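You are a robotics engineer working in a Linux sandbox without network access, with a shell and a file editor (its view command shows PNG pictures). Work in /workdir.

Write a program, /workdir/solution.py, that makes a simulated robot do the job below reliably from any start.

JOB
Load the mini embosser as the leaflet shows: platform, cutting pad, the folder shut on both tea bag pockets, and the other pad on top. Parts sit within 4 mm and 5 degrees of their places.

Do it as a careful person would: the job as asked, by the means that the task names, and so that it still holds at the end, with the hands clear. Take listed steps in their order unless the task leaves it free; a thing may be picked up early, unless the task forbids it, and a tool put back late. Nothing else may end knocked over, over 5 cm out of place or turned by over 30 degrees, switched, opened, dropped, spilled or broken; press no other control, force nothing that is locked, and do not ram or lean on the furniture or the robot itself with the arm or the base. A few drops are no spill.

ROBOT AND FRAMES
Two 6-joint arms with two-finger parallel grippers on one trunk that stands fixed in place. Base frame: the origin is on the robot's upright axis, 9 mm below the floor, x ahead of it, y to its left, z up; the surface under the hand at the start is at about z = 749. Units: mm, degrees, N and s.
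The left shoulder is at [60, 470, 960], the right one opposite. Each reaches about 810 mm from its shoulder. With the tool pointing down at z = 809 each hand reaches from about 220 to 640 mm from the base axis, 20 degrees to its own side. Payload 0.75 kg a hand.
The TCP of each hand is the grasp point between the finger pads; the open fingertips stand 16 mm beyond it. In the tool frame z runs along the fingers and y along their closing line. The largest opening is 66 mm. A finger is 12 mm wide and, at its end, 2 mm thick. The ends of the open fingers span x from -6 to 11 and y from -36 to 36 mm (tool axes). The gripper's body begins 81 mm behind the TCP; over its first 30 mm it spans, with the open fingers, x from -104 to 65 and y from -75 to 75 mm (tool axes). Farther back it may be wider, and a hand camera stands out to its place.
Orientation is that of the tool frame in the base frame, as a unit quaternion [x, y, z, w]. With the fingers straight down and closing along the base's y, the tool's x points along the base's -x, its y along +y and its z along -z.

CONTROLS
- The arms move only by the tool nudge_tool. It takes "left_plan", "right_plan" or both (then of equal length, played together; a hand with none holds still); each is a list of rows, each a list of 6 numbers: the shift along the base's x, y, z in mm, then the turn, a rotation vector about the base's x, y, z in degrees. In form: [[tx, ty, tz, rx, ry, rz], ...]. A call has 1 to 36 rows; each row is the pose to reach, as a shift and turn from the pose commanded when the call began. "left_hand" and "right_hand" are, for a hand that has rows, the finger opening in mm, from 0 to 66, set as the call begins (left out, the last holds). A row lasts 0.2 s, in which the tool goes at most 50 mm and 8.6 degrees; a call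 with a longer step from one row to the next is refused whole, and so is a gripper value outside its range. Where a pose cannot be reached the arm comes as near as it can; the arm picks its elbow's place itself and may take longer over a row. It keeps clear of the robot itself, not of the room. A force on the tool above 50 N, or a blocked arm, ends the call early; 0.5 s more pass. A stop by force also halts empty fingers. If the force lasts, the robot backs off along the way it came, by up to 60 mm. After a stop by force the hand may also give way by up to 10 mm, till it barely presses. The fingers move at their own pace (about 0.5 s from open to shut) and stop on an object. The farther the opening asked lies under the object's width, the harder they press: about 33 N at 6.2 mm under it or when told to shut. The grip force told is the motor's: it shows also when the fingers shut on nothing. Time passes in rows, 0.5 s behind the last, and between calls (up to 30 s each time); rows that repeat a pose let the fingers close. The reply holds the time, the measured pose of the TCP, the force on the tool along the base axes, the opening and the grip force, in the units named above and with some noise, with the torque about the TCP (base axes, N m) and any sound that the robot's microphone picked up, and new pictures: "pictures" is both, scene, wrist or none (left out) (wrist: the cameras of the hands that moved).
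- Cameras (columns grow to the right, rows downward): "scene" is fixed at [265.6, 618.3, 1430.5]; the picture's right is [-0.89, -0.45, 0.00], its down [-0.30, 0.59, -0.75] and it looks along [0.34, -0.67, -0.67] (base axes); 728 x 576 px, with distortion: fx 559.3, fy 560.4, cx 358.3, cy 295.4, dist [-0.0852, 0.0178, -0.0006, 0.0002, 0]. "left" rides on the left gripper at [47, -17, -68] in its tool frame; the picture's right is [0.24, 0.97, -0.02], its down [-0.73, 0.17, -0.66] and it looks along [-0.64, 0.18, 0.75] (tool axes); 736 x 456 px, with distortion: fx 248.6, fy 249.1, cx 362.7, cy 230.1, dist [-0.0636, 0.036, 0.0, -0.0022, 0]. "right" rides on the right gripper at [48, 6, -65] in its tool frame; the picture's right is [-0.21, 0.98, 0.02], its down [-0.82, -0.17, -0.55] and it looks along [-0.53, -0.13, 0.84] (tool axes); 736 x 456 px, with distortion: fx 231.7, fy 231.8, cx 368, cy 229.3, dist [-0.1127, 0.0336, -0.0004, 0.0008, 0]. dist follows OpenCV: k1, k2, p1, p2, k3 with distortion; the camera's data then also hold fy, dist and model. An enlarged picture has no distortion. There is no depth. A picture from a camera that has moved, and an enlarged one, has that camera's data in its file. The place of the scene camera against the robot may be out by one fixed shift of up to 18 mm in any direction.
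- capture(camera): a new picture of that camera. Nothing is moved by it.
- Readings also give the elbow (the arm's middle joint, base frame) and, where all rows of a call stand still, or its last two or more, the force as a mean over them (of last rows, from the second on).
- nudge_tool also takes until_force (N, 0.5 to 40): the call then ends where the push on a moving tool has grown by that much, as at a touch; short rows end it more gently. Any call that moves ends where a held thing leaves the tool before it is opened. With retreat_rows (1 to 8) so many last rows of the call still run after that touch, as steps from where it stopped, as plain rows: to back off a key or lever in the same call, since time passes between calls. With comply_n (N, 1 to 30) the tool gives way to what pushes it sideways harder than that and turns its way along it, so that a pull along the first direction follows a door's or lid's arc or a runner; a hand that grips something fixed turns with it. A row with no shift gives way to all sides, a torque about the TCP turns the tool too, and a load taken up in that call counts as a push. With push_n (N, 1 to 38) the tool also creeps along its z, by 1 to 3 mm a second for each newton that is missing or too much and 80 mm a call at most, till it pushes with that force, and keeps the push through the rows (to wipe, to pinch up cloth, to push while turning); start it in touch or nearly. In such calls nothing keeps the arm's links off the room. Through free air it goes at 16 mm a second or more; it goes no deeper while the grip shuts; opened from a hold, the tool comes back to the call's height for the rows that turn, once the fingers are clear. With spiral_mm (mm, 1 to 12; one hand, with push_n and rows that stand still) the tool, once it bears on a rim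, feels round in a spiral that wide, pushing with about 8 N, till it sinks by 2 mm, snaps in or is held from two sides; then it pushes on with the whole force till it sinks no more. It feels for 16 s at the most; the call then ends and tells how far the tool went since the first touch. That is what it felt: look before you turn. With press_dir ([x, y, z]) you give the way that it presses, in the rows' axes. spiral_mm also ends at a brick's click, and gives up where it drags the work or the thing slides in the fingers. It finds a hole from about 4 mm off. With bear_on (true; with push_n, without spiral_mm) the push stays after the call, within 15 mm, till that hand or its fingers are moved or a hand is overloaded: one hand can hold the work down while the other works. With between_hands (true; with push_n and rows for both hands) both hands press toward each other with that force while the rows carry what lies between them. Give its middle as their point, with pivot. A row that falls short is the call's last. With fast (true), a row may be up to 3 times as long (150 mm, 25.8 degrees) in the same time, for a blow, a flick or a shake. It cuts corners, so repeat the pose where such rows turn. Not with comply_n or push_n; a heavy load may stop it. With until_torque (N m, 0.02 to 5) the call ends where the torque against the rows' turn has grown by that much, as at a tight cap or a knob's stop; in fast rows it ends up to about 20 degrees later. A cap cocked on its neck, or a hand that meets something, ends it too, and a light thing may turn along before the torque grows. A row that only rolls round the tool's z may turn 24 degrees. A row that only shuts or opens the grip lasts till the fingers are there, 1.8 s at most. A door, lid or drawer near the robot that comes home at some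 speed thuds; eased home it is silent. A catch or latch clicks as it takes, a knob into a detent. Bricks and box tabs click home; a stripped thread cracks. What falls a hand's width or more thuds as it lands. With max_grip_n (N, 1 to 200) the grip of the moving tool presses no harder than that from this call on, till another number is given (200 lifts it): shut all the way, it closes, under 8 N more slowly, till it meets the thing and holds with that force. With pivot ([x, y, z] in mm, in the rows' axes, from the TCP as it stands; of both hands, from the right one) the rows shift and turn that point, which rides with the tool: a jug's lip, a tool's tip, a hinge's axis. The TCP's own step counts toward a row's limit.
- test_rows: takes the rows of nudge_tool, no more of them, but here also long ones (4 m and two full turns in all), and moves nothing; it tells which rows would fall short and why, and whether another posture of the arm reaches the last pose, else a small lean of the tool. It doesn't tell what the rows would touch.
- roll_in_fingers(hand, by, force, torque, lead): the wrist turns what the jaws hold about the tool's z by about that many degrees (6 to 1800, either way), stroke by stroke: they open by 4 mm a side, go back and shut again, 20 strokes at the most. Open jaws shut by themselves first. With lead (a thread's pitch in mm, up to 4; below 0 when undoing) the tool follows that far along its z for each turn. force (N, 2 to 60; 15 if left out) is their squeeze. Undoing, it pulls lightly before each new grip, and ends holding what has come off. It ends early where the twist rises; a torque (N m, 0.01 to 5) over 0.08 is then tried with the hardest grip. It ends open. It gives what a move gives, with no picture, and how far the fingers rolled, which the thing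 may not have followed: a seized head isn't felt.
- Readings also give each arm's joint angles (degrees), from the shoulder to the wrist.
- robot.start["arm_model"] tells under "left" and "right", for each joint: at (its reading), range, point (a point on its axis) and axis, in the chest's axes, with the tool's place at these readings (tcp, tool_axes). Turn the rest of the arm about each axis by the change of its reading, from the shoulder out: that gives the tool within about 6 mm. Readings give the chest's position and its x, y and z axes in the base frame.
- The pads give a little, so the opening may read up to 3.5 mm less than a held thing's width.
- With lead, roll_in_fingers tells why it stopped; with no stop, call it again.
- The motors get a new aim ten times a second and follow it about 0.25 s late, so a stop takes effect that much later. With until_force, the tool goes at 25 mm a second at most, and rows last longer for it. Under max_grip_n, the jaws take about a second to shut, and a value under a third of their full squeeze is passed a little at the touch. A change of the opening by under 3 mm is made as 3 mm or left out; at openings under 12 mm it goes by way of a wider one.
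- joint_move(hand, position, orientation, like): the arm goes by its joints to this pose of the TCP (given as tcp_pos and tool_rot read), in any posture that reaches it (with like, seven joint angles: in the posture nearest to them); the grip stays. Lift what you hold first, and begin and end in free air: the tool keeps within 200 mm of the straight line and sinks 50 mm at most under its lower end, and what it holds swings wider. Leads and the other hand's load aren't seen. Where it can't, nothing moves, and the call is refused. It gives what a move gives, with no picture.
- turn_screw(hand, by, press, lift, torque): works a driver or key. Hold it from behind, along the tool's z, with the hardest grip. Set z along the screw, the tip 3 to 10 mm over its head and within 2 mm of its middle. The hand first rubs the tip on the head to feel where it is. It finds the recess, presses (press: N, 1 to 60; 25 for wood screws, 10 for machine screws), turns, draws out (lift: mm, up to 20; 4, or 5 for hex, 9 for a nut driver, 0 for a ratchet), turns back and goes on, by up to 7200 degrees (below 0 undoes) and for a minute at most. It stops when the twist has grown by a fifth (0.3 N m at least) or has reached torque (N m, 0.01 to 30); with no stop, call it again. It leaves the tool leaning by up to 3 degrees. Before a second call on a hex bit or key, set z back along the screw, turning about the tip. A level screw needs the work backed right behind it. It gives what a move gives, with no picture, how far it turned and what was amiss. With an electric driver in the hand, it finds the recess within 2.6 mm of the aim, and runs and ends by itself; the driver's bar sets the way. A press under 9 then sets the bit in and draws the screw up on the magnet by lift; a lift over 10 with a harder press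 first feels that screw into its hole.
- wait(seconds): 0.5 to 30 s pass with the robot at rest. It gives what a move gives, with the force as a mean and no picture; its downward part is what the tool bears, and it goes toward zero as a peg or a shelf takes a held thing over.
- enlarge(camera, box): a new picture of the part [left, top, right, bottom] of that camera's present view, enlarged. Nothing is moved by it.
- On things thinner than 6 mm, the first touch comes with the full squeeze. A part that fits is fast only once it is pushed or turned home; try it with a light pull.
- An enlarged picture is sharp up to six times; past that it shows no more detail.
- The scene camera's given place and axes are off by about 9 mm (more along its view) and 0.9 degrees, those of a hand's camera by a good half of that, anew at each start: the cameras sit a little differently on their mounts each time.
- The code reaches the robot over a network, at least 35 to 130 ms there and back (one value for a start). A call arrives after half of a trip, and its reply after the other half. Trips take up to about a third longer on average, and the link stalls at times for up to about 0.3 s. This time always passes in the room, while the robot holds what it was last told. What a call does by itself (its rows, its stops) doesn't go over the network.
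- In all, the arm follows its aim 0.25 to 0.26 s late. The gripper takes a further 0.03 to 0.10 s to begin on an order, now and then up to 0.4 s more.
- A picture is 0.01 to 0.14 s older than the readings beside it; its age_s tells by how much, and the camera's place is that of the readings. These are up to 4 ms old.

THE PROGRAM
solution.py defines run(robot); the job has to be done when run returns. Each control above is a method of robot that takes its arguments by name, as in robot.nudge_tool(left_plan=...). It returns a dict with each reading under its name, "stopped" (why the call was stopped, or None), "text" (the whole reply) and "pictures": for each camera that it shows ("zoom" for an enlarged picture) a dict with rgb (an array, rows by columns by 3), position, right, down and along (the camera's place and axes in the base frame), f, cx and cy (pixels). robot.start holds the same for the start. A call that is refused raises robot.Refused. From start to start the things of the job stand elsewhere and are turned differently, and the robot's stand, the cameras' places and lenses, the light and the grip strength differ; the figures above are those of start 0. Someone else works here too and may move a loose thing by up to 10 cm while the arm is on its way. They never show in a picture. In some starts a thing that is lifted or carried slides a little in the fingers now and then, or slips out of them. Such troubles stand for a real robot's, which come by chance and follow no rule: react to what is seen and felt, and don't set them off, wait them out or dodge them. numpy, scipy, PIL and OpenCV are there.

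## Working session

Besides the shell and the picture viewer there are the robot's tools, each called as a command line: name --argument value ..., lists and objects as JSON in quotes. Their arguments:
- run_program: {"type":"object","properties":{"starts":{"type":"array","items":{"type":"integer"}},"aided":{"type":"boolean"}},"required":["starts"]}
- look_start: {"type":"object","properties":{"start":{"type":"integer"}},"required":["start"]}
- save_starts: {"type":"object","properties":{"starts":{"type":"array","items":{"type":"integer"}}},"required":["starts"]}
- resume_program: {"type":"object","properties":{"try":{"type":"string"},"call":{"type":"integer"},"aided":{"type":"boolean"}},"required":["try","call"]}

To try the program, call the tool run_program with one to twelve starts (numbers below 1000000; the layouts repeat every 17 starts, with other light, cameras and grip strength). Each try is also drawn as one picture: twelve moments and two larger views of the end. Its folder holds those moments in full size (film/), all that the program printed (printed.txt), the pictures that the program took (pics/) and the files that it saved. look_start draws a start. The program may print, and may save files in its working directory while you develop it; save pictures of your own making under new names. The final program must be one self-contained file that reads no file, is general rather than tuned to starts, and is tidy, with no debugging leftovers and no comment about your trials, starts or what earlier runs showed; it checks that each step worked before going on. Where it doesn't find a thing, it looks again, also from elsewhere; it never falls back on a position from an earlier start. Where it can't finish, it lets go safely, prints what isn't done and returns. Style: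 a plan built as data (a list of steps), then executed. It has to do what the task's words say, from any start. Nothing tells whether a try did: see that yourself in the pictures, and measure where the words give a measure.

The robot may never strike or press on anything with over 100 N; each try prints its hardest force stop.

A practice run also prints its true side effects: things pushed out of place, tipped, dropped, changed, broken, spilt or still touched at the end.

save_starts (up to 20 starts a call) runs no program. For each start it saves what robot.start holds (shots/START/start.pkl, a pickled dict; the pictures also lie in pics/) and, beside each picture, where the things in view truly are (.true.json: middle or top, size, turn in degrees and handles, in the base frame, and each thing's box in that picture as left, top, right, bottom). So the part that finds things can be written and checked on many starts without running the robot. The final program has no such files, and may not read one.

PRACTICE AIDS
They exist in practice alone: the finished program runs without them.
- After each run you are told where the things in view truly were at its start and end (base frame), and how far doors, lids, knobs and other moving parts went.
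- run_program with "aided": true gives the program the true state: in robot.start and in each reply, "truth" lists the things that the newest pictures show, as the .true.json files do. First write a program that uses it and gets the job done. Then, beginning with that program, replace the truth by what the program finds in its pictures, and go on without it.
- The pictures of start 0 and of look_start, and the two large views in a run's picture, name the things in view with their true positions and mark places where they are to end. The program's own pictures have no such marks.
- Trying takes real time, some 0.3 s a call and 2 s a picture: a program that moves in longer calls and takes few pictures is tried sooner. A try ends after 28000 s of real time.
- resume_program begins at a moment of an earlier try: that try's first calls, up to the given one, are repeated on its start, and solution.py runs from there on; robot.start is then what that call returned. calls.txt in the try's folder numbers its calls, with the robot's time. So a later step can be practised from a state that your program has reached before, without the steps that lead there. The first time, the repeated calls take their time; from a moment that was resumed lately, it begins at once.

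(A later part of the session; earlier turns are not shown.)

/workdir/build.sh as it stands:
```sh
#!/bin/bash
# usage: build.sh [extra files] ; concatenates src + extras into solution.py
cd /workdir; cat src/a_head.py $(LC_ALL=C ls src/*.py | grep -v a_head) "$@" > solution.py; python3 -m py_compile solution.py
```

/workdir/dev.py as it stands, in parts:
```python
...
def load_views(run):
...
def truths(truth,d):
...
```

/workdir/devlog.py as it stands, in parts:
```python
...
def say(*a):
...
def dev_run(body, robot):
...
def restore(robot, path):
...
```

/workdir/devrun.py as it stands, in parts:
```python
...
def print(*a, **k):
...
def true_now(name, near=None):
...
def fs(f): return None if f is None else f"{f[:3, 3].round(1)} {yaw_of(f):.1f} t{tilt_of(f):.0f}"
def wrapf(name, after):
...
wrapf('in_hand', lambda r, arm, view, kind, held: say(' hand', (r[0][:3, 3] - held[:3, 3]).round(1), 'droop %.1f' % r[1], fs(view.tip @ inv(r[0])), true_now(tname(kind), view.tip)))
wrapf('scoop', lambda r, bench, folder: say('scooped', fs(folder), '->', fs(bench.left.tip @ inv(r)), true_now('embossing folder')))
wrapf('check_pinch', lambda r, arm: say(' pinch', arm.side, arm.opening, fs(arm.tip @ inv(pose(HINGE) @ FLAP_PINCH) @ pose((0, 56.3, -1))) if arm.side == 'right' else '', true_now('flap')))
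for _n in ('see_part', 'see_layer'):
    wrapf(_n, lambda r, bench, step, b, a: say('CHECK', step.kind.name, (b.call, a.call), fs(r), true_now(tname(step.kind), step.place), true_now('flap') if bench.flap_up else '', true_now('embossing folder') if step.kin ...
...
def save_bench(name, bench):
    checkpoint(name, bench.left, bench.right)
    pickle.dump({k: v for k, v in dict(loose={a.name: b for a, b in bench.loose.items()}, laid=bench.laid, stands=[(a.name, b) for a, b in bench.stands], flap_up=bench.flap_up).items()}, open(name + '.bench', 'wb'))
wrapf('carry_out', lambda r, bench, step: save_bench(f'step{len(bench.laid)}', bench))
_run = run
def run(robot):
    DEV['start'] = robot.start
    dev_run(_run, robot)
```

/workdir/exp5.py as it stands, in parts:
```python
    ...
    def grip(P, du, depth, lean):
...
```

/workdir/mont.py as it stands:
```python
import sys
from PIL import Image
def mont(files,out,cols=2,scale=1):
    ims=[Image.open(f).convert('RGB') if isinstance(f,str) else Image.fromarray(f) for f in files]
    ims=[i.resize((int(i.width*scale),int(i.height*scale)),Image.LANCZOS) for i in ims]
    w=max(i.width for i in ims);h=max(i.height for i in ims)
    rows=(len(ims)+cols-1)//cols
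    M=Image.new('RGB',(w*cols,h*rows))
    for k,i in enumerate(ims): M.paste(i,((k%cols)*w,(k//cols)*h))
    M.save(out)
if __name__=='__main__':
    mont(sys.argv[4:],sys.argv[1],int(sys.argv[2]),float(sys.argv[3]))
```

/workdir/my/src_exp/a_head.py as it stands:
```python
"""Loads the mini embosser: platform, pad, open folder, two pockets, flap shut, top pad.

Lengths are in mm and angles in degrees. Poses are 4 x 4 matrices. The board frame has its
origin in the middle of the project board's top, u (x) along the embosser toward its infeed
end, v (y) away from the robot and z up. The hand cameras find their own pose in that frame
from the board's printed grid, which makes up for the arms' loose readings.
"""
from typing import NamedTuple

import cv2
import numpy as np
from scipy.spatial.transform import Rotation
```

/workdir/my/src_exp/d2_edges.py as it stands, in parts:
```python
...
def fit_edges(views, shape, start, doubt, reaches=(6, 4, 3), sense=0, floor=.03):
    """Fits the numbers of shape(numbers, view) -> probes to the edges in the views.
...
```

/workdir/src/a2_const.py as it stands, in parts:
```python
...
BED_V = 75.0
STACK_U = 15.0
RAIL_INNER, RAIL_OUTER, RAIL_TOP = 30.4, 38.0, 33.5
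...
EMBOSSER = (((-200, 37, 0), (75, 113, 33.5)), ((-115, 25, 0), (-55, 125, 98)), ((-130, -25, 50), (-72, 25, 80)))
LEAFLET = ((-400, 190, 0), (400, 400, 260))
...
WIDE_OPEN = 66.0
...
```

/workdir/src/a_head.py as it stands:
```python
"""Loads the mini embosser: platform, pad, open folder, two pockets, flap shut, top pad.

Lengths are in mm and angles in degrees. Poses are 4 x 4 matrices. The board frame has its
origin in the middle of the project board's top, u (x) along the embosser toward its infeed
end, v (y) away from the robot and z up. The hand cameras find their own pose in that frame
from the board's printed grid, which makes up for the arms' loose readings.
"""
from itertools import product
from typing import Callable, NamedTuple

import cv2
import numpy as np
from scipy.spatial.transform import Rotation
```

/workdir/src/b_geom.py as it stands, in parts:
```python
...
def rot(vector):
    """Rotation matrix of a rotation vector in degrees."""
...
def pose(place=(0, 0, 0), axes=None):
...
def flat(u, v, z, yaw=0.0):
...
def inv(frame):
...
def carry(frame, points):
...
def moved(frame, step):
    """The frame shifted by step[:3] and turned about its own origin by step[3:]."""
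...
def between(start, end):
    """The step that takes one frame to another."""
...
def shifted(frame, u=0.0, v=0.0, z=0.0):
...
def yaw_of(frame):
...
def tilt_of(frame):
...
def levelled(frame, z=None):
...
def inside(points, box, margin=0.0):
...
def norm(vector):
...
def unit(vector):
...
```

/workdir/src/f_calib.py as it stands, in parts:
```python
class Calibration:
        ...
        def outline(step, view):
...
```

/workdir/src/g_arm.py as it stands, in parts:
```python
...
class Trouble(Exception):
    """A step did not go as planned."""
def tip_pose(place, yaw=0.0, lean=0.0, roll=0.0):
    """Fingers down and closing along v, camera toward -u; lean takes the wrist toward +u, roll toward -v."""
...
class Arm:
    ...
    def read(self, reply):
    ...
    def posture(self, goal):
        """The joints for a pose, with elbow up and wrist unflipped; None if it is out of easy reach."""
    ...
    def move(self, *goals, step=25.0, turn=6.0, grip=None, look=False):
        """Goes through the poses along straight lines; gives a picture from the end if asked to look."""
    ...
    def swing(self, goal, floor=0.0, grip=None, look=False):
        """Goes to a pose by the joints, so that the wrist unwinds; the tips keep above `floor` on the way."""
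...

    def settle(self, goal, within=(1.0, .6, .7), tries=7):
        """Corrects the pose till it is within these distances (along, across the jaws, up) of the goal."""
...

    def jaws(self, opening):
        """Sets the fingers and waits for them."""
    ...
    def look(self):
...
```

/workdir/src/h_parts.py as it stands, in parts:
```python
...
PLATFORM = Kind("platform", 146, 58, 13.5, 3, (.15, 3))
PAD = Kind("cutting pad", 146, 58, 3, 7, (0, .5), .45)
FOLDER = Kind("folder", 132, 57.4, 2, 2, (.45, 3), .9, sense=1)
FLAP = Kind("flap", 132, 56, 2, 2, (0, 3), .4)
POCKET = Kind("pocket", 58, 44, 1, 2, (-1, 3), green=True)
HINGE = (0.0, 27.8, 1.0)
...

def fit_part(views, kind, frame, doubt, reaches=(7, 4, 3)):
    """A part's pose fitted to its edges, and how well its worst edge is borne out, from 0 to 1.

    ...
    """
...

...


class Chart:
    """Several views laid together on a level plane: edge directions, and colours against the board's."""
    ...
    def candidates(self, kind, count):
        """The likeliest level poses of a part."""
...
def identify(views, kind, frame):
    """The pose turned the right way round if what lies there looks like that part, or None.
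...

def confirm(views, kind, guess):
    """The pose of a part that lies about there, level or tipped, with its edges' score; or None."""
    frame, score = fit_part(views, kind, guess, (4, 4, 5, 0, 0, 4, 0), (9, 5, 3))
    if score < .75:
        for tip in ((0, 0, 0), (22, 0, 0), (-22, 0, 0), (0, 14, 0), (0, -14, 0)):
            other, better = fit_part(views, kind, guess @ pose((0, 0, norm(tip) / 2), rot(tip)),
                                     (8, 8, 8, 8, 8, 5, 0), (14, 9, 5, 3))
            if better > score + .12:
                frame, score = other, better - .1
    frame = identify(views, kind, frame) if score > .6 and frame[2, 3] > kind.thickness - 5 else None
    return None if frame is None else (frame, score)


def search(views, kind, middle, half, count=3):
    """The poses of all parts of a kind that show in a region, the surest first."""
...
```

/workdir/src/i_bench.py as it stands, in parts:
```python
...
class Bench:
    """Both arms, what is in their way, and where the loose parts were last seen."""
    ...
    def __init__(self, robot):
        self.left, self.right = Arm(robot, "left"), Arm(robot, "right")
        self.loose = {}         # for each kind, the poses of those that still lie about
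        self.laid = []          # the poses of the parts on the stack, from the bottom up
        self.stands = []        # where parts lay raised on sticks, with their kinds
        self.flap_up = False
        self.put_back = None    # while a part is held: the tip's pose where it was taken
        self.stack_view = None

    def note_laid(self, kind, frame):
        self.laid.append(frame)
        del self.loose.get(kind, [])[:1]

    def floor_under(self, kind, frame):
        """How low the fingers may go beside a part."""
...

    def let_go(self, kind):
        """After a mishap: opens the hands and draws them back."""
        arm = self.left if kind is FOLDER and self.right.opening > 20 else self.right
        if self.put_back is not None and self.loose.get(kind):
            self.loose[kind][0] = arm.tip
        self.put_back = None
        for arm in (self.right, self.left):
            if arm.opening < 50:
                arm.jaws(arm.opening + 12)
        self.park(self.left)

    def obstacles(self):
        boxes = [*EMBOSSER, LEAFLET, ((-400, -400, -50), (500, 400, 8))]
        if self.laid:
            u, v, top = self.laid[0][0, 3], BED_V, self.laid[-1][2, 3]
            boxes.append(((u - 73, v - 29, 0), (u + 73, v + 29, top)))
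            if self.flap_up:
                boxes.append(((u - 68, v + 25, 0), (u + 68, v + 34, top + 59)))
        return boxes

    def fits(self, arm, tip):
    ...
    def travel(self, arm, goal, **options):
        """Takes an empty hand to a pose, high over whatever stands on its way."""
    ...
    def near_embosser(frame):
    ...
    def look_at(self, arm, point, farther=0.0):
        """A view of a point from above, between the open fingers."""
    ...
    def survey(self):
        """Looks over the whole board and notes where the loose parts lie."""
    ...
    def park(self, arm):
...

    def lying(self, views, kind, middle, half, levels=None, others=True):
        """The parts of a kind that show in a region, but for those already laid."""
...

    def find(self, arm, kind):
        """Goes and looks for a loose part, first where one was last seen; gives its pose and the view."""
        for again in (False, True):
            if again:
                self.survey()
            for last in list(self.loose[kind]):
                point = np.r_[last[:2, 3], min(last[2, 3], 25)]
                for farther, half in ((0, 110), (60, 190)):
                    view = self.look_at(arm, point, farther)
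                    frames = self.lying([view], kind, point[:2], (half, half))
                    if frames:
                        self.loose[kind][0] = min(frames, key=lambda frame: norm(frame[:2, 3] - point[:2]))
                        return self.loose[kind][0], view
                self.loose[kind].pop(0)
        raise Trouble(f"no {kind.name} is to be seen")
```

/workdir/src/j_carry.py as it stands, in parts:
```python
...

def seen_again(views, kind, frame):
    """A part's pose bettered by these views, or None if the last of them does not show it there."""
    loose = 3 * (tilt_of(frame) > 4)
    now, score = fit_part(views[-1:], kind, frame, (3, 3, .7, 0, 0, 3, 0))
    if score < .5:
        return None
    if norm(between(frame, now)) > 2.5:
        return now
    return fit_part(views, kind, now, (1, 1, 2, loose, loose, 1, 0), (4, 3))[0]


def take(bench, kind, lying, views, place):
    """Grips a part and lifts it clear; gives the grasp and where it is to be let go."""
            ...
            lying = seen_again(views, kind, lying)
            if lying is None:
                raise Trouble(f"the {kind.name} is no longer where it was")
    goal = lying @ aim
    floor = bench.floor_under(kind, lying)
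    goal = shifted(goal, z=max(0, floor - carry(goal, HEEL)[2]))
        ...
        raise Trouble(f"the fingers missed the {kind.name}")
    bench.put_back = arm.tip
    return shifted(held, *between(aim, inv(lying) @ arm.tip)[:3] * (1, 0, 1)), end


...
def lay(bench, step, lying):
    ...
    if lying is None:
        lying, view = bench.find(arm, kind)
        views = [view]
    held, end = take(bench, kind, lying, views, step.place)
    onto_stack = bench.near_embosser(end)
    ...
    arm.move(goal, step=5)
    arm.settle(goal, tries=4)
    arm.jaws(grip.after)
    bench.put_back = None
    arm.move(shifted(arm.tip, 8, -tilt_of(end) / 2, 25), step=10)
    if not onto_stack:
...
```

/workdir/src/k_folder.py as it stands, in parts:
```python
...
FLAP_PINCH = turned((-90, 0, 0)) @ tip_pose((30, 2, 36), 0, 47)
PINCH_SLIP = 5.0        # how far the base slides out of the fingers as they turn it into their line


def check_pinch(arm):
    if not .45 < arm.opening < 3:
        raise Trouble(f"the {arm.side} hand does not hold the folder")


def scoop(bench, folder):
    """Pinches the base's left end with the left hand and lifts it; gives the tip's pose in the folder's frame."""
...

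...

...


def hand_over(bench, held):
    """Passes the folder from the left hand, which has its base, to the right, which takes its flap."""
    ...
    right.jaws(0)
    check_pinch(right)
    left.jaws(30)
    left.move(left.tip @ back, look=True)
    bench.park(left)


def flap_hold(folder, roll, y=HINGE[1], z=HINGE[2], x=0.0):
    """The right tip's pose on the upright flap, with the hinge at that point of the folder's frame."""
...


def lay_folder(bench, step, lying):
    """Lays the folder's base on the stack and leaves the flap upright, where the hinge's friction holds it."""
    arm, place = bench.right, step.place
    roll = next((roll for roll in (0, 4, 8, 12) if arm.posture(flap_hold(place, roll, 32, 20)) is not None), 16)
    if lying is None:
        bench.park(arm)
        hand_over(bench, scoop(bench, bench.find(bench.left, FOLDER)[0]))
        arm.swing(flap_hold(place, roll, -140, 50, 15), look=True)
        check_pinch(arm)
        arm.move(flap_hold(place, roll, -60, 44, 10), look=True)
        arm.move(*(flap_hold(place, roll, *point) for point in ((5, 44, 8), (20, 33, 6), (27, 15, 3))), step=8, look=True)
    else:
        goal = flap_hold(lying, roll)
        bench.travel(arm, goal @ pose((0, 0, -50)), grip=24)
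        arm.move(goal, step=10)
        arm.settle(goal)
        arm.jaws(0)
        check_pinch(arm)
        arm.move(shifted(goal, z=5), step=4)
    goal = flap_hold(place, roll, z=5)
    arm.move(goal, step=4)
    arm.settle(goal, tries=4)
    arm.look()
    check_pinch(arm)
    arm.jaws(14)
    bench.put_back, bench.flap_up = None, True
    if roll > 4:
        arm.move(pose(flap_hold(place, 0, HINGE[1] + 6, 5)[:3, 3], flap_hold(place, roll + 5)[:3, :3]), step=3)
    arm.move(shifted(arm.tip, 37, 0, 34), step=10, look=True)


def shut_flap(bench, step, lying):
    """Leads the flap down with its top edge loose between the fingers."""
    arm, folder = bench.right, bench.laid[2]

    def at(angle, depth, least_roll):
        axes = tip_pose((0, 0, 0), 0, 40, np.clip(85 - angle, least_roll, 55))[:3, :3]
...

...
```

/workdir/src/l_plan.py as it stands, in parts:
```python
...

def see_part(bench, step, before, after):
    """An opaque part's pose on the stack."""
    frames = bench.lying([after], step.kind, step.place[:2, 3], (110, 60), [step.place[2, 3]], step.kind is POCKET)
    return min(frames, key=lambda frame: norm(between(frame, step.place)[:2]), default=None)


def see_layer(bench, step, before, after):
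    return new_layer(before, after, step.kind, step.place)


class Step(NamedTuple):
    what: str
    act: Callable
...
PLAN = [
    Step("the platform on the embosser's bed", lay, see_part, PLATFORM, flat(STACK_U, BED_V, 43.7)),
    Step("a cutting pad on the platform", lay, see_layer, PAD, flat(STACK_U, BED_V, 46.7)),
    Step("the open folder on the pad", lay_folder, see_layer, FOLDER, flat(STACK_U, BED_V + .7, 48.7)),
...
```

```bash
cd /workdir && python3 - <<'EOF'
import re
def sub(path, old, new, n=1):
    s=open(path).read(); assert s.count(old)>=1,(path,old); open(path,'w').write(s.replace(old,new) if n==0 else s.replace(old,new,n))
open('ed.py','w').write('''def sub(path, old, new, n=1):
    path = path if '/' in path or path.endswith('.py') else __import__('glob').glob(f'src/{path}*')[0]
    s=open(path).read(); assert s.count(old)>=1,(path,old); open(path,'w').write(s.replace(old,new) if n==0 else s.replace(old,new,n))
def fn(path, head, new):
    """replace the def/class starting with `head` (incl. indentation) up to next def at same or lower indentation"""
    import re
    path = path if '/' in path or path.endswith('.py') else __import__('glob').glob(f'src/{path}*')[0]
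    s=open(path).read(); i=s.index('\\n'+head)+1; ind=len(head)-len(head.lstrip())
    m=re.compile(r'\\n+(?= {0,%d}\\S)|\\n*\\Z'%ind).search(s,i+len(head))
    open(path,'w').write(s[:i]+new.strip('\\n')+s[m.start():])
''')
from ed import *
fn('g_arm','    def settle(','''
    def settle(self, goal, within=(1.0, .6, .7), tries=7, spare=0.0):
        """Corrects the pose till it is within these distances (along, across the jaws, up) of the goal.

        It may stay higher by `spare`, so that it does not bear on what it touches.
        """
        across = unit(goal[:3, 1] * (1, 1, 0))
        axes = np.array([np.cross(across, (0, 0, 1)), across, (0, 0, 1)])
        for attempt in range(tries + 1):
            aim = shifted(goal, z=np.clip(self.tip[2, 3] - goal[2, 3], 0, spare))
            miss = between(self.tip, aim)
            off = max((np.abs(axes @ miss[:3]) / within).max(), abs(miss[5]) / within[1], norm(miss[3:]) / (2 * within[1]))
            if off < 1 + .08 * attempt or attempt == tries:
                return
            self.move(aim, step=8)
''')
fn('h_parts','def fit_part(','''
def fit_part(views, kind, frame, doubt, reaches=(7, 4, 3), edges=3):
    """A part's pose fitted to at least so many of its edges, and how well they bear it out, from 0 to 1.

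    The doubt is that of its shift and turn in its own axes, and of its bow.
    """
    def probes(step, view):
        return np.vstack(outline(kind, frame @ moved(np.eye(4), step[:6]), view.frame[:3, 3], step[6]))

    step, _, met, seen = fit_edges(views, probes, np.zeros(7), np.maximum(doubt, .01), reaches, kind.sense)
    ends = np.cumsum([len(edge) for edge in outline(kind, frame, frame[:3, 3])])[:-1]
    shares = [hits.sum() / tries.sum() for hits, tries in zip(np.split(met, ends), np.split(seen, ends))
              if tries.sum() > 5]
    return frame @ moved(np.eye(4), step[:6]), (min(shares) + np.mean(shares)) / 2 if len(shares) >= edges else 0.0
''')
fn('h_parts','def confirm(','''
def confirm(views, kind, guess):
    """The pose of a part that lies about there, level or tipped, with its edges' score; or None."""
    edges = 3 if len(views) > 1 else 4
    frame, score = fit_part(views, kind, guess, (4, 4, 5, 0, 0, 4, 0), (9, 5, 3), edges)
    if score < .75:
        for tip in ((0, 0, 0), (22, 0, 0), (-22, 0, 0), (0, 14, 0), (0, -14, 0)):
            other, better = fit_part(views, kind, guess @ pose((0, 0, norm(tip) / 2), rot(tip)),
                                     (8, 8, 8, 8, 8, 5, 0), (14, 9, 5, 3), edges)
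            if better > score + .12:
                frame, score = other, better - .1
    frame = identify(views, kind, frame) if score > .6 and frame[2, 3] > kind.thickness - 5 else None
    return None if frame is None else (frame, score)
''')
fn('l_plan','def see_part(','''
def see_part(bench, step, before, after):
    """An opaque part's pose if it lies level on the stack."""
    kind, place = step.kind, step.place
    guesses = [place, *Chart([after], place[:3, 3], (90, 60)).candidates(kind, 3)]
    fits = [fit_part([after], kind, guess, (4, 4, .2, 0, 0, 4, 0), (9, 5, 3)) for guess in guesses]
    for frame, score in sorted(fits, key=lambda fit: -fit[1]):
        frame = identify([after], kind, frame) if score > .6 else None
        if frame is not None and all(norm(between(frame, other)[:2]) > 20 for other in bench.laid[3:]):
            return frame
    return None
''')
EOF
cat > t1.py <<'EOF'
from dev import *
class B: laid=[]
for run,calls in (('033_start3',(60,70,78,87)),('033_start5',(41,51,61))):
    V,d=load_views(run)
    print([(l.call) for l in V])
    for l in V:
        if l.call in calls:
            v=l();f=see_part(B,PLAN[0],None,v)
            print(run,l.call,None if f is None else (f[:3,3],yaw_of(f)), fit_part([v],PLATFORM,PLAN[0].place,(4,4,.2,0,0,4,0),(9,5,3))[1])
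EOF
python3 t1.py; cat runs/033_start5/dev.txt | cut -c1-220
```

```text
[1, 2, 3, 4, 5, 7, 8, 10, 11, 12, 13, 15, 16, 17, 18, 20, 21, 25, 27, 33, 40, 47, 50, 52, 55, 56, 60, 70, 78, 87]
033_start3 60 None 0.545922256097561
033_start3 70 None 0.47084603658536583
033_start3 78 None 0.4725609756097561
033_start3 87 None 0.5971798780487805
[1, 2, 3, 4, 5, 7, 8, 10, 11, 12, 13, 15, 16, 17, 19, 20, 23, 25, 29, 30, 33, 41, 51, 61, 62, 65, 67, 71, 72, 79, 81, 83, 86, 88, 89, 91, 94, 97, 100, 101, 102, 108, 110, 112, 114, 115, 117, 118, 119, 120, 122, 123, 125, 126, 127, 129, 130, 131, 134, 137, 138, 139, 140, 142, 143, 145, 146, 147, 149, 150, 151, 154, 157, 158, 159, 160, 162, 163, 165, 166, 167, 169, 170, 171, 174]
033_start5 41 (array([15.4 , 75.01, 43.68]), -0.496120050901751) 0.7713414634146342
033_start5 51 (array([15.54, 74.86, 43.68]), -0.4432259698175556) 0.7713414634146342
033_start5 61 (array([15.42, 75.29, 43.68]), -0.5907388029156259) 0.8475609756097561
[28] took platform [226.9  83.1  13.1] -2.6 t0 TRUE[226.  84.   7.] -3.0 t0  open 57.3 32.0 held [ 9.19  0.   -3.88] end [15.  75.  43.7] 0.0 t0
[29]  hand [-0.3  0.  -0.1] droop 0.1 [227.3  81.   29.7] -2.5 t0 TRUE[226.  81.  24.] -3.0 t0 
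[30]  hand [-1.7  0.   1.5] droop 3.0 [182.   74.6  52.5] -0.1 t0 TRUE[180.  74.  48.] 0.0 t0 
[33]  hand [ 1.3  0.  -1.1] droop 0.6 [13.2 74.6 52.7] -0.2 t0 TRUE[12. 74. 47.] 0.0 t0 
[41] CHECK platform (19, 41) [12.5 73.2 61.6] -0.5 t2 TRUE[15. 76. 37.] 0.0 t0   
[47] PRINT the platform on the embosser's bed: the fingers missed the platform
[51] CHECK platform (19, 51) [12.5 73.1 61.5] -0.4 t2 TRUE[15. 76. 37.] 0.0 t0   
[57] PRINT the platform on the embosser's bed: the fingers missed the platform
[61] CHECK platform (19, 61) [15.4 75.3 43.6] -0.6 t0 TRUE[15. 76. 37.] 0.0 t0   
[61] checkpoint step1
[70] took cutting pad [220.5   3.3  11.8] -1.0 t0 TRUE[220.   3.  11.] -1.0 t0  open 57.9 2.7 held [ 0.16  0.   -3.93] end [15.  75.  46.7] 0.0 t0
[71]  hand [2.8 0.  0. ] droop 1.9 [217.8   3.9  33.4] -1.1 t0 TRUE[220.   4.  28.] -1.0 t1 
[72]  hand [-1.5  0.   0. ] droop 3.4 [36.9 -2.4 64. ] 0.1 t0 TRUE[37. -3. 59.] 0.0 t1 
[79] CHECK cutting pad (61, 79) [14.5 75.5 46.7] -0.8 t0 TRUE[14. 75. 45.] 0.0 t0   
[79] checkpoint step2
[88]  pinch left 1.0  TRUE[-223.  -64.   83.]  t 180.0
[88] scooped [-235.3 -115.1   14.2] 0.1 t0 -> [-226.4 -118.1   77.5] 1.1 t25 TRUE[-225. -121.   76.] 1.0 t25 
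[89]  pinch left 1.0  TRUE[-79. -92. 110.]  t 180.0
[95]  pinch right 1.0 [-83.  -89.3 115.9] 0.4 t66 TRUE[-78. -92. 110.]  t 179.2
[100]  pinch right 1.0 [ 29.6 -61.7 127.7] 0.2 t90 TRUE[ 35. -62. 122.]  t 180.0
[108]  pinch right 1.1 [ 17.6 106.1  79.3] -0.1 t90 TRUE[ 22. 107.  72.]  t 12.9
[109] !! None ['heard: thud']
[112] CHECK folder (79, 112) None TRUE[  5. 161.   1.] 13.0 t13  TRUE[  5. 161.   4.]  t -0.0 
[131] PRINT the open folder on the pad: no folder is to be seen
[134] CHECK folder (79, 134) None TRUE[  5. 161.   1.] 13.0 t13  TRUE[  5. 161.   4.]  t -0.0 
[151] PRINT the open folder on the pad: no folder is to be seen
[154] CHECK folder (79, 154) None TRUE[  5. 161.   1.] 13.0 t13  TRUE[  5. 161.   4.]  t -0.0 
[171] PRINT the open folder on the pad: no folder is to be seen
[174] CHECK folder (79, 174) None TRUE[  5. 161.   1.] 13.0 t13  TRUE[  5. 161.   4.]  t -0.0 
[174] PRINT Stopped, as it did not work in several attempts. Not done: the open folder on the pad; the inner pocket in the folder; the outer pocket in the folder; the folder shut; the other pad on top.
[175] cpu 84.01749416300001
```

```bash
cd /workdir && cat > t1.py <<'EOF'
from dev import *
import glob
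for run in ['033_start5']+[r.split('/')[1] for r in sorted(glob.glob('runs/029*'))]+['024_start1']:
    V,d=load_views(run)
    for l in V:
        if l.side=='left' and abs(l.m['opening']-24)<1.5:
            v=l();T=[t for t in truths(v.truth,d) if t[0] is FOLDER]
            if not T: print(run,l.call,'no truth');continue
            f=T[0][1];g,s=fit_part([v],FOLDER,f,(3,3,.7,0,0,3,0))
            print(run,l.call,v.tip[:3,3],'tilt',T[0][2],between(f,g),round(s,2))
EOF
python3 t1.py; python3 -c "
import json
print([t['name'] for t in json.load(open('shots/0/pics/000_scene.true.json'))['things']])"; ls runs | tail -12
```

```text
033_start5 83 [-305.43 -107.92   67.7 ] tilt 0 [-0.56  1.51  0.63 -0.   -0.   -0.05] 0.95
033_start5 86 [-286.87 -105.51   14.38] tilt 0 [ 1.8   0.69 -1.98 -0.   -0.    0.  ] 0.41
029_start0 54 [-306.11 -136.03   67.01] tilt 0 [-0.09 -1.57 -0.12 -0.   -0.    0.79] 0.97
029_start0 57 [-286.88 -131.81   14.49] tilt 0 [ 1.57 -0.65 -1.18 -0.   -0.   -0.42] 0.28
029_start3 61 [-302.6  -126.4    68.22] tilt 0 [-0.11  1.3  -0.32 -0.   -0.   -0.35] 1.0
029_start3 64 [-283.92 -123.86   13.58] tilt 0 [-0.1   1.6  -0.3  -0.   -0.   -0.24] 0.92
029_start6 59 [-304.1  -139.56   68.39] tilt 25 [ 1.06  0.41  0.12 -0.   -0.   -0.15] 0.18
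029_start6 64 [-286.54 -138.62   15.56] tilt 25 [ 3.22 -0.91 -0.14 -0.    0.   -0.17] 0.25
024_start1 3 [-307.7  -115.39   68.44] tilt 0 [-0.7  -0.78  0.7   0.    0.    0.18] 1.0
024_start1 6 [-288.53 -110.39   14.28] tilt 0 [-1.06 -0.63  0.96  0.   -0.    0.23] 0.84
['mini platform', 'mini cutting pad', 'mini embossing folder', 'small tea bag pocket', 'small tea bag pocket', 'mini cutting pad', 'mini folder flap', 'mini crank', 'grey project board', 'mini embosser', 'mini roller']
025_start1
026_start1
027_start1
028_start1
029_start0
029_start12
029_start3
029_start6
030_start1
031_start1
033_start3
033_start5
```

```bash
cd /workdir && python3 - <<'EOF'
from ed import *
fn('i_bench','    def floor_under(','''
    def floor_under(self, kind, frame, tip):
        """How low the fingers may go beside a part."""
        fingers = carry(tip, [(0, side * WIDE_OPEN / 2, 0) for side in (-1, -.6, .6, 1)]) * (1, 1, 0)
        if inside(fingers, EMBOSSER[0], 8).any():
            return max(frame[2, 3] - kind.thickness + .3, RAIL_TOP + 1)
        return -.5
''')
fn('i_bench','    def let_go(','''
    def let_go(self, kind):
        """After a mishap: puts back what a hand may still hold, opens the hands and draws them back."""
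        if self.holder is not None:
            (arm, put_back, least), self.holder = self.holder, None
            self.loose[kind].insert(0, arm.tip)
            if arm.opening > least:
                with suppress(Trouble):
                    arm.swing(shifted(put_back, z=15), arm.tip[2, 3] + 10)
                    arm.move(put_back, step=8)
        for arm in (self.right, self.left):
            with suppress(Trouble):
                arm.jaws(min(arm.opening + 12, WIDE_OPEN))
                arm.move(shifted(arm.tip @ pose((0, 0, -25)), z=15))
        self.park(self.left)
''')
sub('i_bench','''        self.put_back = None    # while a part is held: the tip's pose where it was taken''','''        self.holder = None      # while a part is held: the arm, where it may let go, and its least opening''')
fn('i_bench','    def lying(','''
    def lying(self, views, kind, middle, half, levels=()):
        """The parts of a kind that show in a region, but for those already laid."""
        frames = []
        for level in sorted({kind.thickness, max(kind.thickness, 12), *levels}):
            frames += [frame for frame in search(views, kind, (*middle, level), half, 4)
                       if all(norm(between(frame, other)[:2]) > 20 for other in frames + self.laid[kind])]
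        return frames
''')
fn('i_bench','    def find(','''
    def find(self, arm, kind):
        """Goes and looks for a loose part, first where one was last seen; gives its pose and the views."""
        for again in (False, True):
            if again:
                self.survey()
            while self.loose[kind]:
                last, views = self.loose[kind][0], []
                point = np.r_[last[:2, 3], min(last[2, 3], 25)]
                levels = (30, 45) if self.near_embosser(last) else ()
                for aside, farther, half in ((0, 0, 110), (45, 20, 150), (-20, 70, 190)):
                    views.append(self.look_at(arm, point + (aside, 0, 0), farther))
                    frames = self.lying(views, kind, point[:2], (half, half), levels)
                    if frames:
                        self.loose[kind][0] = min(frames, key=lambda frame: norm(frame[:2, 3] - point[:2]))
                        return self.loose[kind][0], views
                self.loose[kind].pop(0)
        raise Trouble(f"no {kind.name} is to be seen")
''')
sub('i_bench','''        self.loose = {}         # for each kind, the poses of those that still lie about
        self.laid = []          # the poses of the parts on the stack, from the bottom up
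''','''        self.loose = defaultdict(list)      # for each kind, the poses of those that still lie about
        self.laid = defaultdict(list)       # and of those on the stack
''')
fn('i_bench','    def note_laid(','''
    def note_laid(self, kind, frame):
        self.laid[kind].append(frame)
        del self.loose[kind][:1]
''')
fn('i_bench','    def obstacles(','''
    def obstacles(self):
        top = max((frame[2, 3] for frames in self.laid.values() for frame in frames), default=0)
        boxes = [*EMBOSSER, LEAFLET, ((-400, -400, -50), (500, 400, 8)),
                 ((STACK_U - 73, BED_V - 29, 0), (STACK_U + 73, BED_V + 29, top))]
        if self.flap_up:
            boxes.append(((STACK_U - 68, BED_V + 25, 0), (STACK_U + 68, BED_V + 34, top + 59)))
        return boxes
''')
sub('a_head','from itertools import product','from collections import defaultdict\nfrom contextlib import suppress\nfrom itertools import product')
sub('j_carry','floor = bench.floor_under(kind, lying)','floor = bench.floor_under(kind, lying, goal)')
sub('j_carry','    bench.put_back = arm.tip\n','    bench.holder = arm, shifted(arm.tip, z=grip.depth + 1), kind.width - 3.5\n')
sub('j_carry','    bench.put_back = None\n','    bench.holder = None\n')
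sub('j_carry','''        lying, view = bench.find(arm, kind)
        views = [view]
''','''        lying, views = bench.find(arm, kind)
''')
sub('j_carry','    arm.settle(goal, tries=4)\n    arm.jaws(grip.after)','    arm.settle(goal, tries=4, spare=1)\n    arm.jaws(grip.after)')
sub('l_plan','for other in bench.laid[3:]','for other in bench.laid[kind]')
sub('k_folder','bench.laid[2]','bench.laid[FOLDER][0]')

fn('k_folder','def check_pinch(','''
def check_pinch(arm):
    if not PINCHED < arm.opening < 3:
        raise Trouble(f"the {arm.side} hand does not hold the folder")
''')
sub('k_folder','PINCH_SLIP = 5.0 ','PINCHED = .45          # the least opening that the jaws read with half of the folder between them\nPINCH_SLIP = 5.0 ')
fn('k_folder','def scoop(','''
def scoop(bench, folder, views):
    """Pinches the base's left end with the left hand and lifts it; gives the tip's pose in the folder's frame."""
    arm, opening = bench.left, 24
    end, yaw = (1, -30) if abs(yaw_of(folder)) > 90 else (-1, 160)

    def at(inward, up, lean=56):
        axes = (levelled(folder) @ tip_pose((0, 0, 0), yaw, lean) @ flat(0, 0, 0, 90))[:3, :3]
        point = carry(folder, (end * (FOLDER.length / 2 - inward), 11, 0)) + (0, 0, up)
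        return pose(point - axes[:, 1] * opening / 2, axes)

    views.append(bench.travel(arm, at(-10, 45), grip=opening, look=True))
    folder = seen_again(views, FOLDER, folder)
    arm.move(at(-10, 2))
    arm.settle(at(-10, 2), (3, 2, 2))
    arm.move(at(-10, -10), step=5)
    arm.settle(at(-10, -10), (3, 2, 1), tries=4)
    arm.move(at(9, -10), step=4)
    arm.jaws(0)
    bench.holder = arm, at(15, 2, 65), PINCHED
    x, y, _ = carry(inv(levelled(folder)), arm.tip[:3, 3])
    arm.move(at(15, 35, 65), at(20, 75, 65), step=8, look=True)
    check_pinch(arm)
    return tip_pose((x + end * PINCH_SLIP, y, -1), yaw, 90) @ flat(0, 0, 0, 90)
''')
fn('j_carry','def seen_again(','''
def seen_again(views, kind, frame):
    """A part's pose bettered by these views, the last of which has to show it still there."""
    loose = 3 * (tilt_of(frame) > 4)
    now, score = fit_part(views[-1:], kind, frame, (3, 3, .7, 0, 0, 3, 0))
    if score < .5:
        raise Trouble(f"the {kind.name} is no longer where it was")
    if norm(between(frame, now)) > 2.5:
        del views[:-1]
        return now
    return fit_part(views, kind, now, (1, 1, 2, loose, loose, 1, 0), (4, 3))[0]
''')
sub('j_carry','''            if lying is None:
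                raise Trouble(f"the {kind.name} is no longer where it was")
''','')
sub('k_folder','''    check_pinch(right)
    left.jaws(30)
    left.move(left.tip @ back, look=True)
    bench.park(left)
''','''    check_pinch(right)
    left.jaws(30)
    bench.holder = right, flap_hold(flat(-120, -70, 14), -20), PINCHED
    left.move(left.tip @ back)
''')
fn('k_folder','def flap_hold(','''
def flap_hold(folder, roll, y=HINGE[1], z=HINGE[2], x=0.0, pinch=FLAP_PINCH):
    """The right tip's pose on the upright flap, with the hinge at that point of the folder's frame."""
    return folder @ pose((x, y, z), rot((90 + roll, 0, 0))) @ pinch


def measure_pinch(bench):
    """Shows the folder to the left hand's camera; gives the right tip's pose on the flap."""
    left, right = bench.left, bench.right
    right.swing(flap_hold(flat(-60, -110, 70), -45), right.tip[2, 3], look=True)
    views = []
    for aside in (-35, -60):
        check_pinch(right)
        guess = right.tip @ inv(pose(HINGE) @ FLAP_PINCH)
        views.append(bench.look_at(left, guess[:3, 3] + (aside, -30, 10), 20))
        folder, score = fit_part(views, FOLDER, guess, (6, 6, 1, 3, 1, 5, 0), (22, 14, 8, 5, 3))
        if score > .7:
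            bench.park(left)
            return inv(guess @ levelled(inv(guess) @ folder, 0) @ pose(HINGE)) @ right.tip
    raise Trouble("the folder does not hang open in the right hand")
''')
fn('k_folder','def lay_folder(','''
def lay_folder(bench, step, lying):
    """Lays the folder's base on the stack and leaves the flap upright, where the hinge's friction holds it."""
    arm, place, pinch = bench.right, step.place, FLAP_PINCH
    roll = next((roll for roll in (0, 4, 8, 12) if arm.posture(flap_hold(place, roll, 32, 20)) is not None), 16)

    def at(*hinge):
        return flap_hold(place, roll, *hinge, pinch=pinch)

    if lying is None:
        bench.park(arm)
        hand_over(bench, scoop(bench, *bench.find(bench.left, FOLDER)))
        pinch = measure_pinch(bench)
        arm.swing(at(-140, 50, 15))
        arm.move(at(-60, 44, 10), look=True)
        check_pinch(arm)
        arm.move(at(5, 44, 8), at(20, 33, 6), at(26.5, 16, 3), step=8, look=True)
    else:
        goal = flap_hold(lying, roll)
        bench.travel(arm, goal @ pose((0, 0, -50)), grip=24)
        arm.move(goal, step=10)
        arm.settle(goal)
        arm.jaws(0)
        check_pinch(arm)
        arm.move(shifted(goal, z=6), step=4)
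    goal = at(HINGE[1] - .5, 7)
    arm.move(goal, step=4)
    arm.settle(goal, tries=4, spare=2)
    arm.look()
    check_pinch(arm)
    arm.jaws(14)
    bench.holder, bench.flap_up = None, True
    if roll > 4:
        arm.move(pose(flap_hold(place, 0, HINGE[1] + 6, 5)[:3, 3], flap_hold(place, roll + 5)[:3, :3]), step=3)
    arm.move(shifted(arm.tip, 37, 0, 34), step=10, look=True)
''')
sub('devrun.py',"laid=bench.laid,","laid={a.name: b for a, b in bench.laid.items()},")
sub('devrun.py',"f'step{len(bench.laid)}'","f'step{sum(map(len, bench.laid.values()))}'")
sub('devrun.py',"lambda r, bench, folder: say('scooped'","lambda r, bench, folder, *a: say('scooped'")
sub('devrun.py',"for _n in","wrapf('measure_pinch', lambda r, bench: say('measured', between(FLAP_PINCH, r).round(1), fs(bench.right.tip @ inv(r) @ pose((0, 28.5, -1))), true_now('flap')))\nfor _n in")
sub('devrun.py',"_run = run\n",'''def load_bench(robot, name):
    bench = Bench.__new__(Bench); K = {k.name: k for k in (PLATFORM, PAD, FOLDER, FLAP, POCKET)}
    bench.left, bench.right = restore(robot, name + '.ckpt'); d = pickle.load(open(name + '.bench', 'rb'))
    bench.loose, bench.laid = (defaultdict(list, {K[a]: b for a, b in d[w].items()}) for w in ('loose', 'laid'))
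    bench.stands = [(K[a], b) for a, b in d['stands']]; bench.flap_up = d['flap_up']; bench.holder = bench.stack_view = None
    return bench
RESUME = None
def resumed(robot):
    bench = load_bench(robot, RESUME)
    for step in PLAN[int(RESUME[-1]):STOP]: carry_out(bench, step)
STOP = 7
_run = run
''')
sub('devrun.py',"    dev_run(_run, robot)","    del PLAN[STOP:]\n    dev_run(resumed if RESUME else _run, robot)")
EOF
./build.sh devlog.py devrun.py
```

```text
(no output)
```

run_program --starts '[5,1,0]' --aided true

```text
start 5: the program ran to its end; ended at 191 s after 71 calls; force stops 0; side effects: none; picture: runs/034_start5/film.png
truly, at the start (base frame, mm): mini platform middle [443.0, -326.0, 750.0], turned -95.0 degrees; mini cutting pad middle [364.0, -317.0, 754.0], turned -93.0 degrees; mini embossing folder middle [259.0, 142.0, 756.0], turned -92.0 degrees; small tea bag pocket middle [260.0, -18.0, 753.0], turned -87.0 degrees; small tea bag pocket middle [257.0, -133.0, 753.0], turned -95.0 degrees; mini cutting pad middle [261.0, -314.0, 754.0], turned -91.0 degrees; mini crank middle [425.0, -7.0, 809.0], turned to -0.0 degrees (shut 0.0, open 360.0); mini folder flap middle [316.0, 140.0, 756.0], turned to 180.0 degrees (shut 0.0, open 180.0); mini embosser middle [445.0, -37.0, 792.0], turned -92.0 degrees; mini roller middle [445.0, -14.0, 762.0], turned to -0.0 degrees (shut 0.0, open 360.0); grey project board middle [368.0, -97.0, 743.0], turned -92.0 degrees; leaflet middle [664.0, -143.0, 863.0], turned -90.0 degrees
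truly, at the end (base frame, mm): mini platform middle [441.0, -113.0, 780.0], turned -92.0 degrees; mini cutting pad middle [364.0, -317.0, 754.0], turned -93.0 degrees; mini embossing folder middle [259.0, 142.0, 756.0], turned -92.0 degrees; small tea bag pocket middle [260.0, -18.0, 753.0], turned -87.0 degrees; small tea bag pocket middle [257.0, -133.0, 753.0], turned -95.0 degrees; mini cutting pad middle [261.0, -314.0, 754.0], turned -91.0 degrees; mini folder flap middle [316.0, 140.0, 756.0], turned to 180.0 degrees (shut 0.0, open 180.0); grey project board middle [368.0, -97.0, 743.0], turned -92.0 degrees; mini crank middle [425.0, -7.0, 809.0], turned to -0.0 degrees (shut 0.0, open 360.0); mini embosser middle [445.0, -37.0, 792.0], turned -92.0 degrees; leaflet middle [664.0, -143.0, 863.0], turned -90.0 degrees
truly, parts that move: mini crank turns from 0 (shut) to 360 (open) degrees: -0 at the start, -0 to -0 on the way, -0 at the end; mini folder flap turns from 0 (shut) to 180 (open) degrees: 180 at the start, 180 to 180 on the way, 180 at the end; mini roller turns from 0 (shut) to 360 (open) degrees: -0 at the start, -0 to -0 on the way, -0 at the end

start 1: the program ran to its end; ended at 239 s after 103 calls; force stops 0; side effects: none; picture: runs/034_start1/film.png
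truly, at the start (base frame, mm): mini platform middle [488.0, -397.0, 752.0], turned -93.0 degrees; mini cutting pad middle [387.0, -361.0, 757.0], turned -94.0 degrees; mini embossing folder middle [292.0, 102.0, 758.0], turned -89.0 degrees; small tea bag pocket middle [291.0, -60.0, 756.0], turned -88.0 degrees; small tea bag pocket middle [284.0, -175.0, 756.0], turned -96.0 degrees; mini cutting pad middle [284.0, -355.0, 757.0], turned -92.0 degrees; mini crank middle [455.0, -53.0, 811.0], turned to -0.0 degrees (shut 0.0, open 360.0); mini folder flap middle [349.0, 103.0, 758.0], turned to 180.0 degrees (shut 0.0, open 180.0); mini embosser middle [475.0, -83.0, 794.0], turned -93.0 degrees; mini roller middle [476.0, -61.0, 764.0], turned to -0.0 degrees (shut 0.0, open 360.0); grey project board middle [396.0, -141.0, 745.0], turned -93.0 degrees; leaflet middle [700.0, -87.0, 866.0], turned -103.0 degrees
truly, at the end (base frame, mm): mini platform middle [471.0, -159.0, 782.0], turned -93.0 degrees; mini cutting pad middle [387.0, -361.0, 757.0], turned -94.0 degrees; mini embossing folder middle [292.0, 102.0, 758.0], turned -89.0 degrees; small tea bag pocket middle [291.0, -60.0, 756.0], turned -88.0 degrees; small tea bag pocket middle [284.0, -175.0, 756.0], turned -96.0 degrees; mini cutting pad middle [287.0, -355.0, 757.0], turned -93.0 degrees; mini folder flap middle [349.0, 103.0, 758.0], turned to 180.0 degrees (shut 0.0, open 180.0); grey project board middle [396.0, -141.0, 745.0], turned -93.0 degrees; mini crank middle [455.0, -53.0, 811.0], turned to -0.0 degrees (shut 0.0, open 360.0); mini embosser middle [475.0, -83.0, 794.0], turned -93.0 degrees; mini roller middle [476.0, -61.0, 764.0], turned to -0.0 degrees (shut 0.0, open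 360.0)
truly, parts that move: mini crank turns from 0 (shut) to 360 (open) degrees: -0 at the start, -0 to -0 on the way, -0 at the end; mini folder flap turns from 0 (shut) to 180 (open) degrees: 180 at the start, 180 to 180 on the way, 180 at the end; mini roller turns from 0 (shut) to 360 (open) degrees: -0 at the start, -0 to -0 on the way, -0 at the end

start 0: the program ran to its end; ended at 445 s after 203 calls; force stops 3, the hardest at 50 N; side effects: none; picture: runs/034_start0/film.png
truly, at the start (base frame, mm): mini platform middle [603.0, -328.0, 768.0], turned 96.0 degrees; mini cutting pad middle [505.0, -263.0, 772.0], turned -89.0 degrees; mini embossing folder middle [374.0, 188.0, 774.0], turned 93.0 degrees; small tea bag pocket middle [384.0, 29.0, 771.0], turned -83.0 degrees; small tea bag pocket middle [387.0, -86.0, 771.0], turned -91.0 degrees; mini cutting pad middle [402.0, -266.0, 772.0], turned -88.0 degrees; mini folder flap middle [317.0, 185.0, 774.0], turned to 180.0 degrees (shut 0.0, open 180.0); mini crank middle [548.0, 50.0, 827.0], turned to -0.0 degrees (shut 0.0, open 360.0); grey project board middle [496.0, -43.0, 761.0], turned -88.0 degrees; mini embosser middle [570.0, 21.0, 810.0], turned -88.0 degrees; mini roller middle [569.0, 44.0, 780.0], turned to -0.0 degrees (shut 0.0, open 360.0)
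truly, at the end (base frame, mm): mini platform middle [572.0, -57.0, 798.0], turned -88.0 degrees; mini cutting pad middle [505.0, -263.0, 772.0], turned -89.0 degrees; mini embossing folder middle [428.0, 74.0, 762.0], turned -87.0 degrees; small tea bag pocket middle [354.0, 24.0, 768.0], turned -66.0 degrees; small tea bag pocket middle [395.0, -52.0, 768.0], turned -110.0 degrees; mini cutting pad middle [572.0, -58.0, 806.0], turned -88.0 degrees; grey project board middle [496.0, -44.0, 761.0], turned -88.0 degrees; mini folder flap middle [428.0, 74.0, 765.0], turned to -0.0 degrees (shut 0.0, open 180.0); mini crank middle [548.0, 49.0, 825.0], turned to -16.5 degrees (shut 0.0, open 360.0); mini embosser middle [570.0, 21.0, 810.0], turned -89.0 degrees; mini roller middle [569.0, 43.0, 780.0], turned to -16.5 degrees (shut 0.0, open 360.0)
truly, parts that move: mini folder flap turns from 0 (shut) to 180 (open) degrees: 180 at the start, -0 to 180 on the way, -0 at the end; mini crank turns from 0 (shut) to 360 (open) degrees: -0 at the start, -16.5 to -0 on the way, -16.5 at the end; mini roller turns from 0 (shut) to 360 (open) degrees: -0 at the start, -16.5 to -0 on the way, -16.5 at the end
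```

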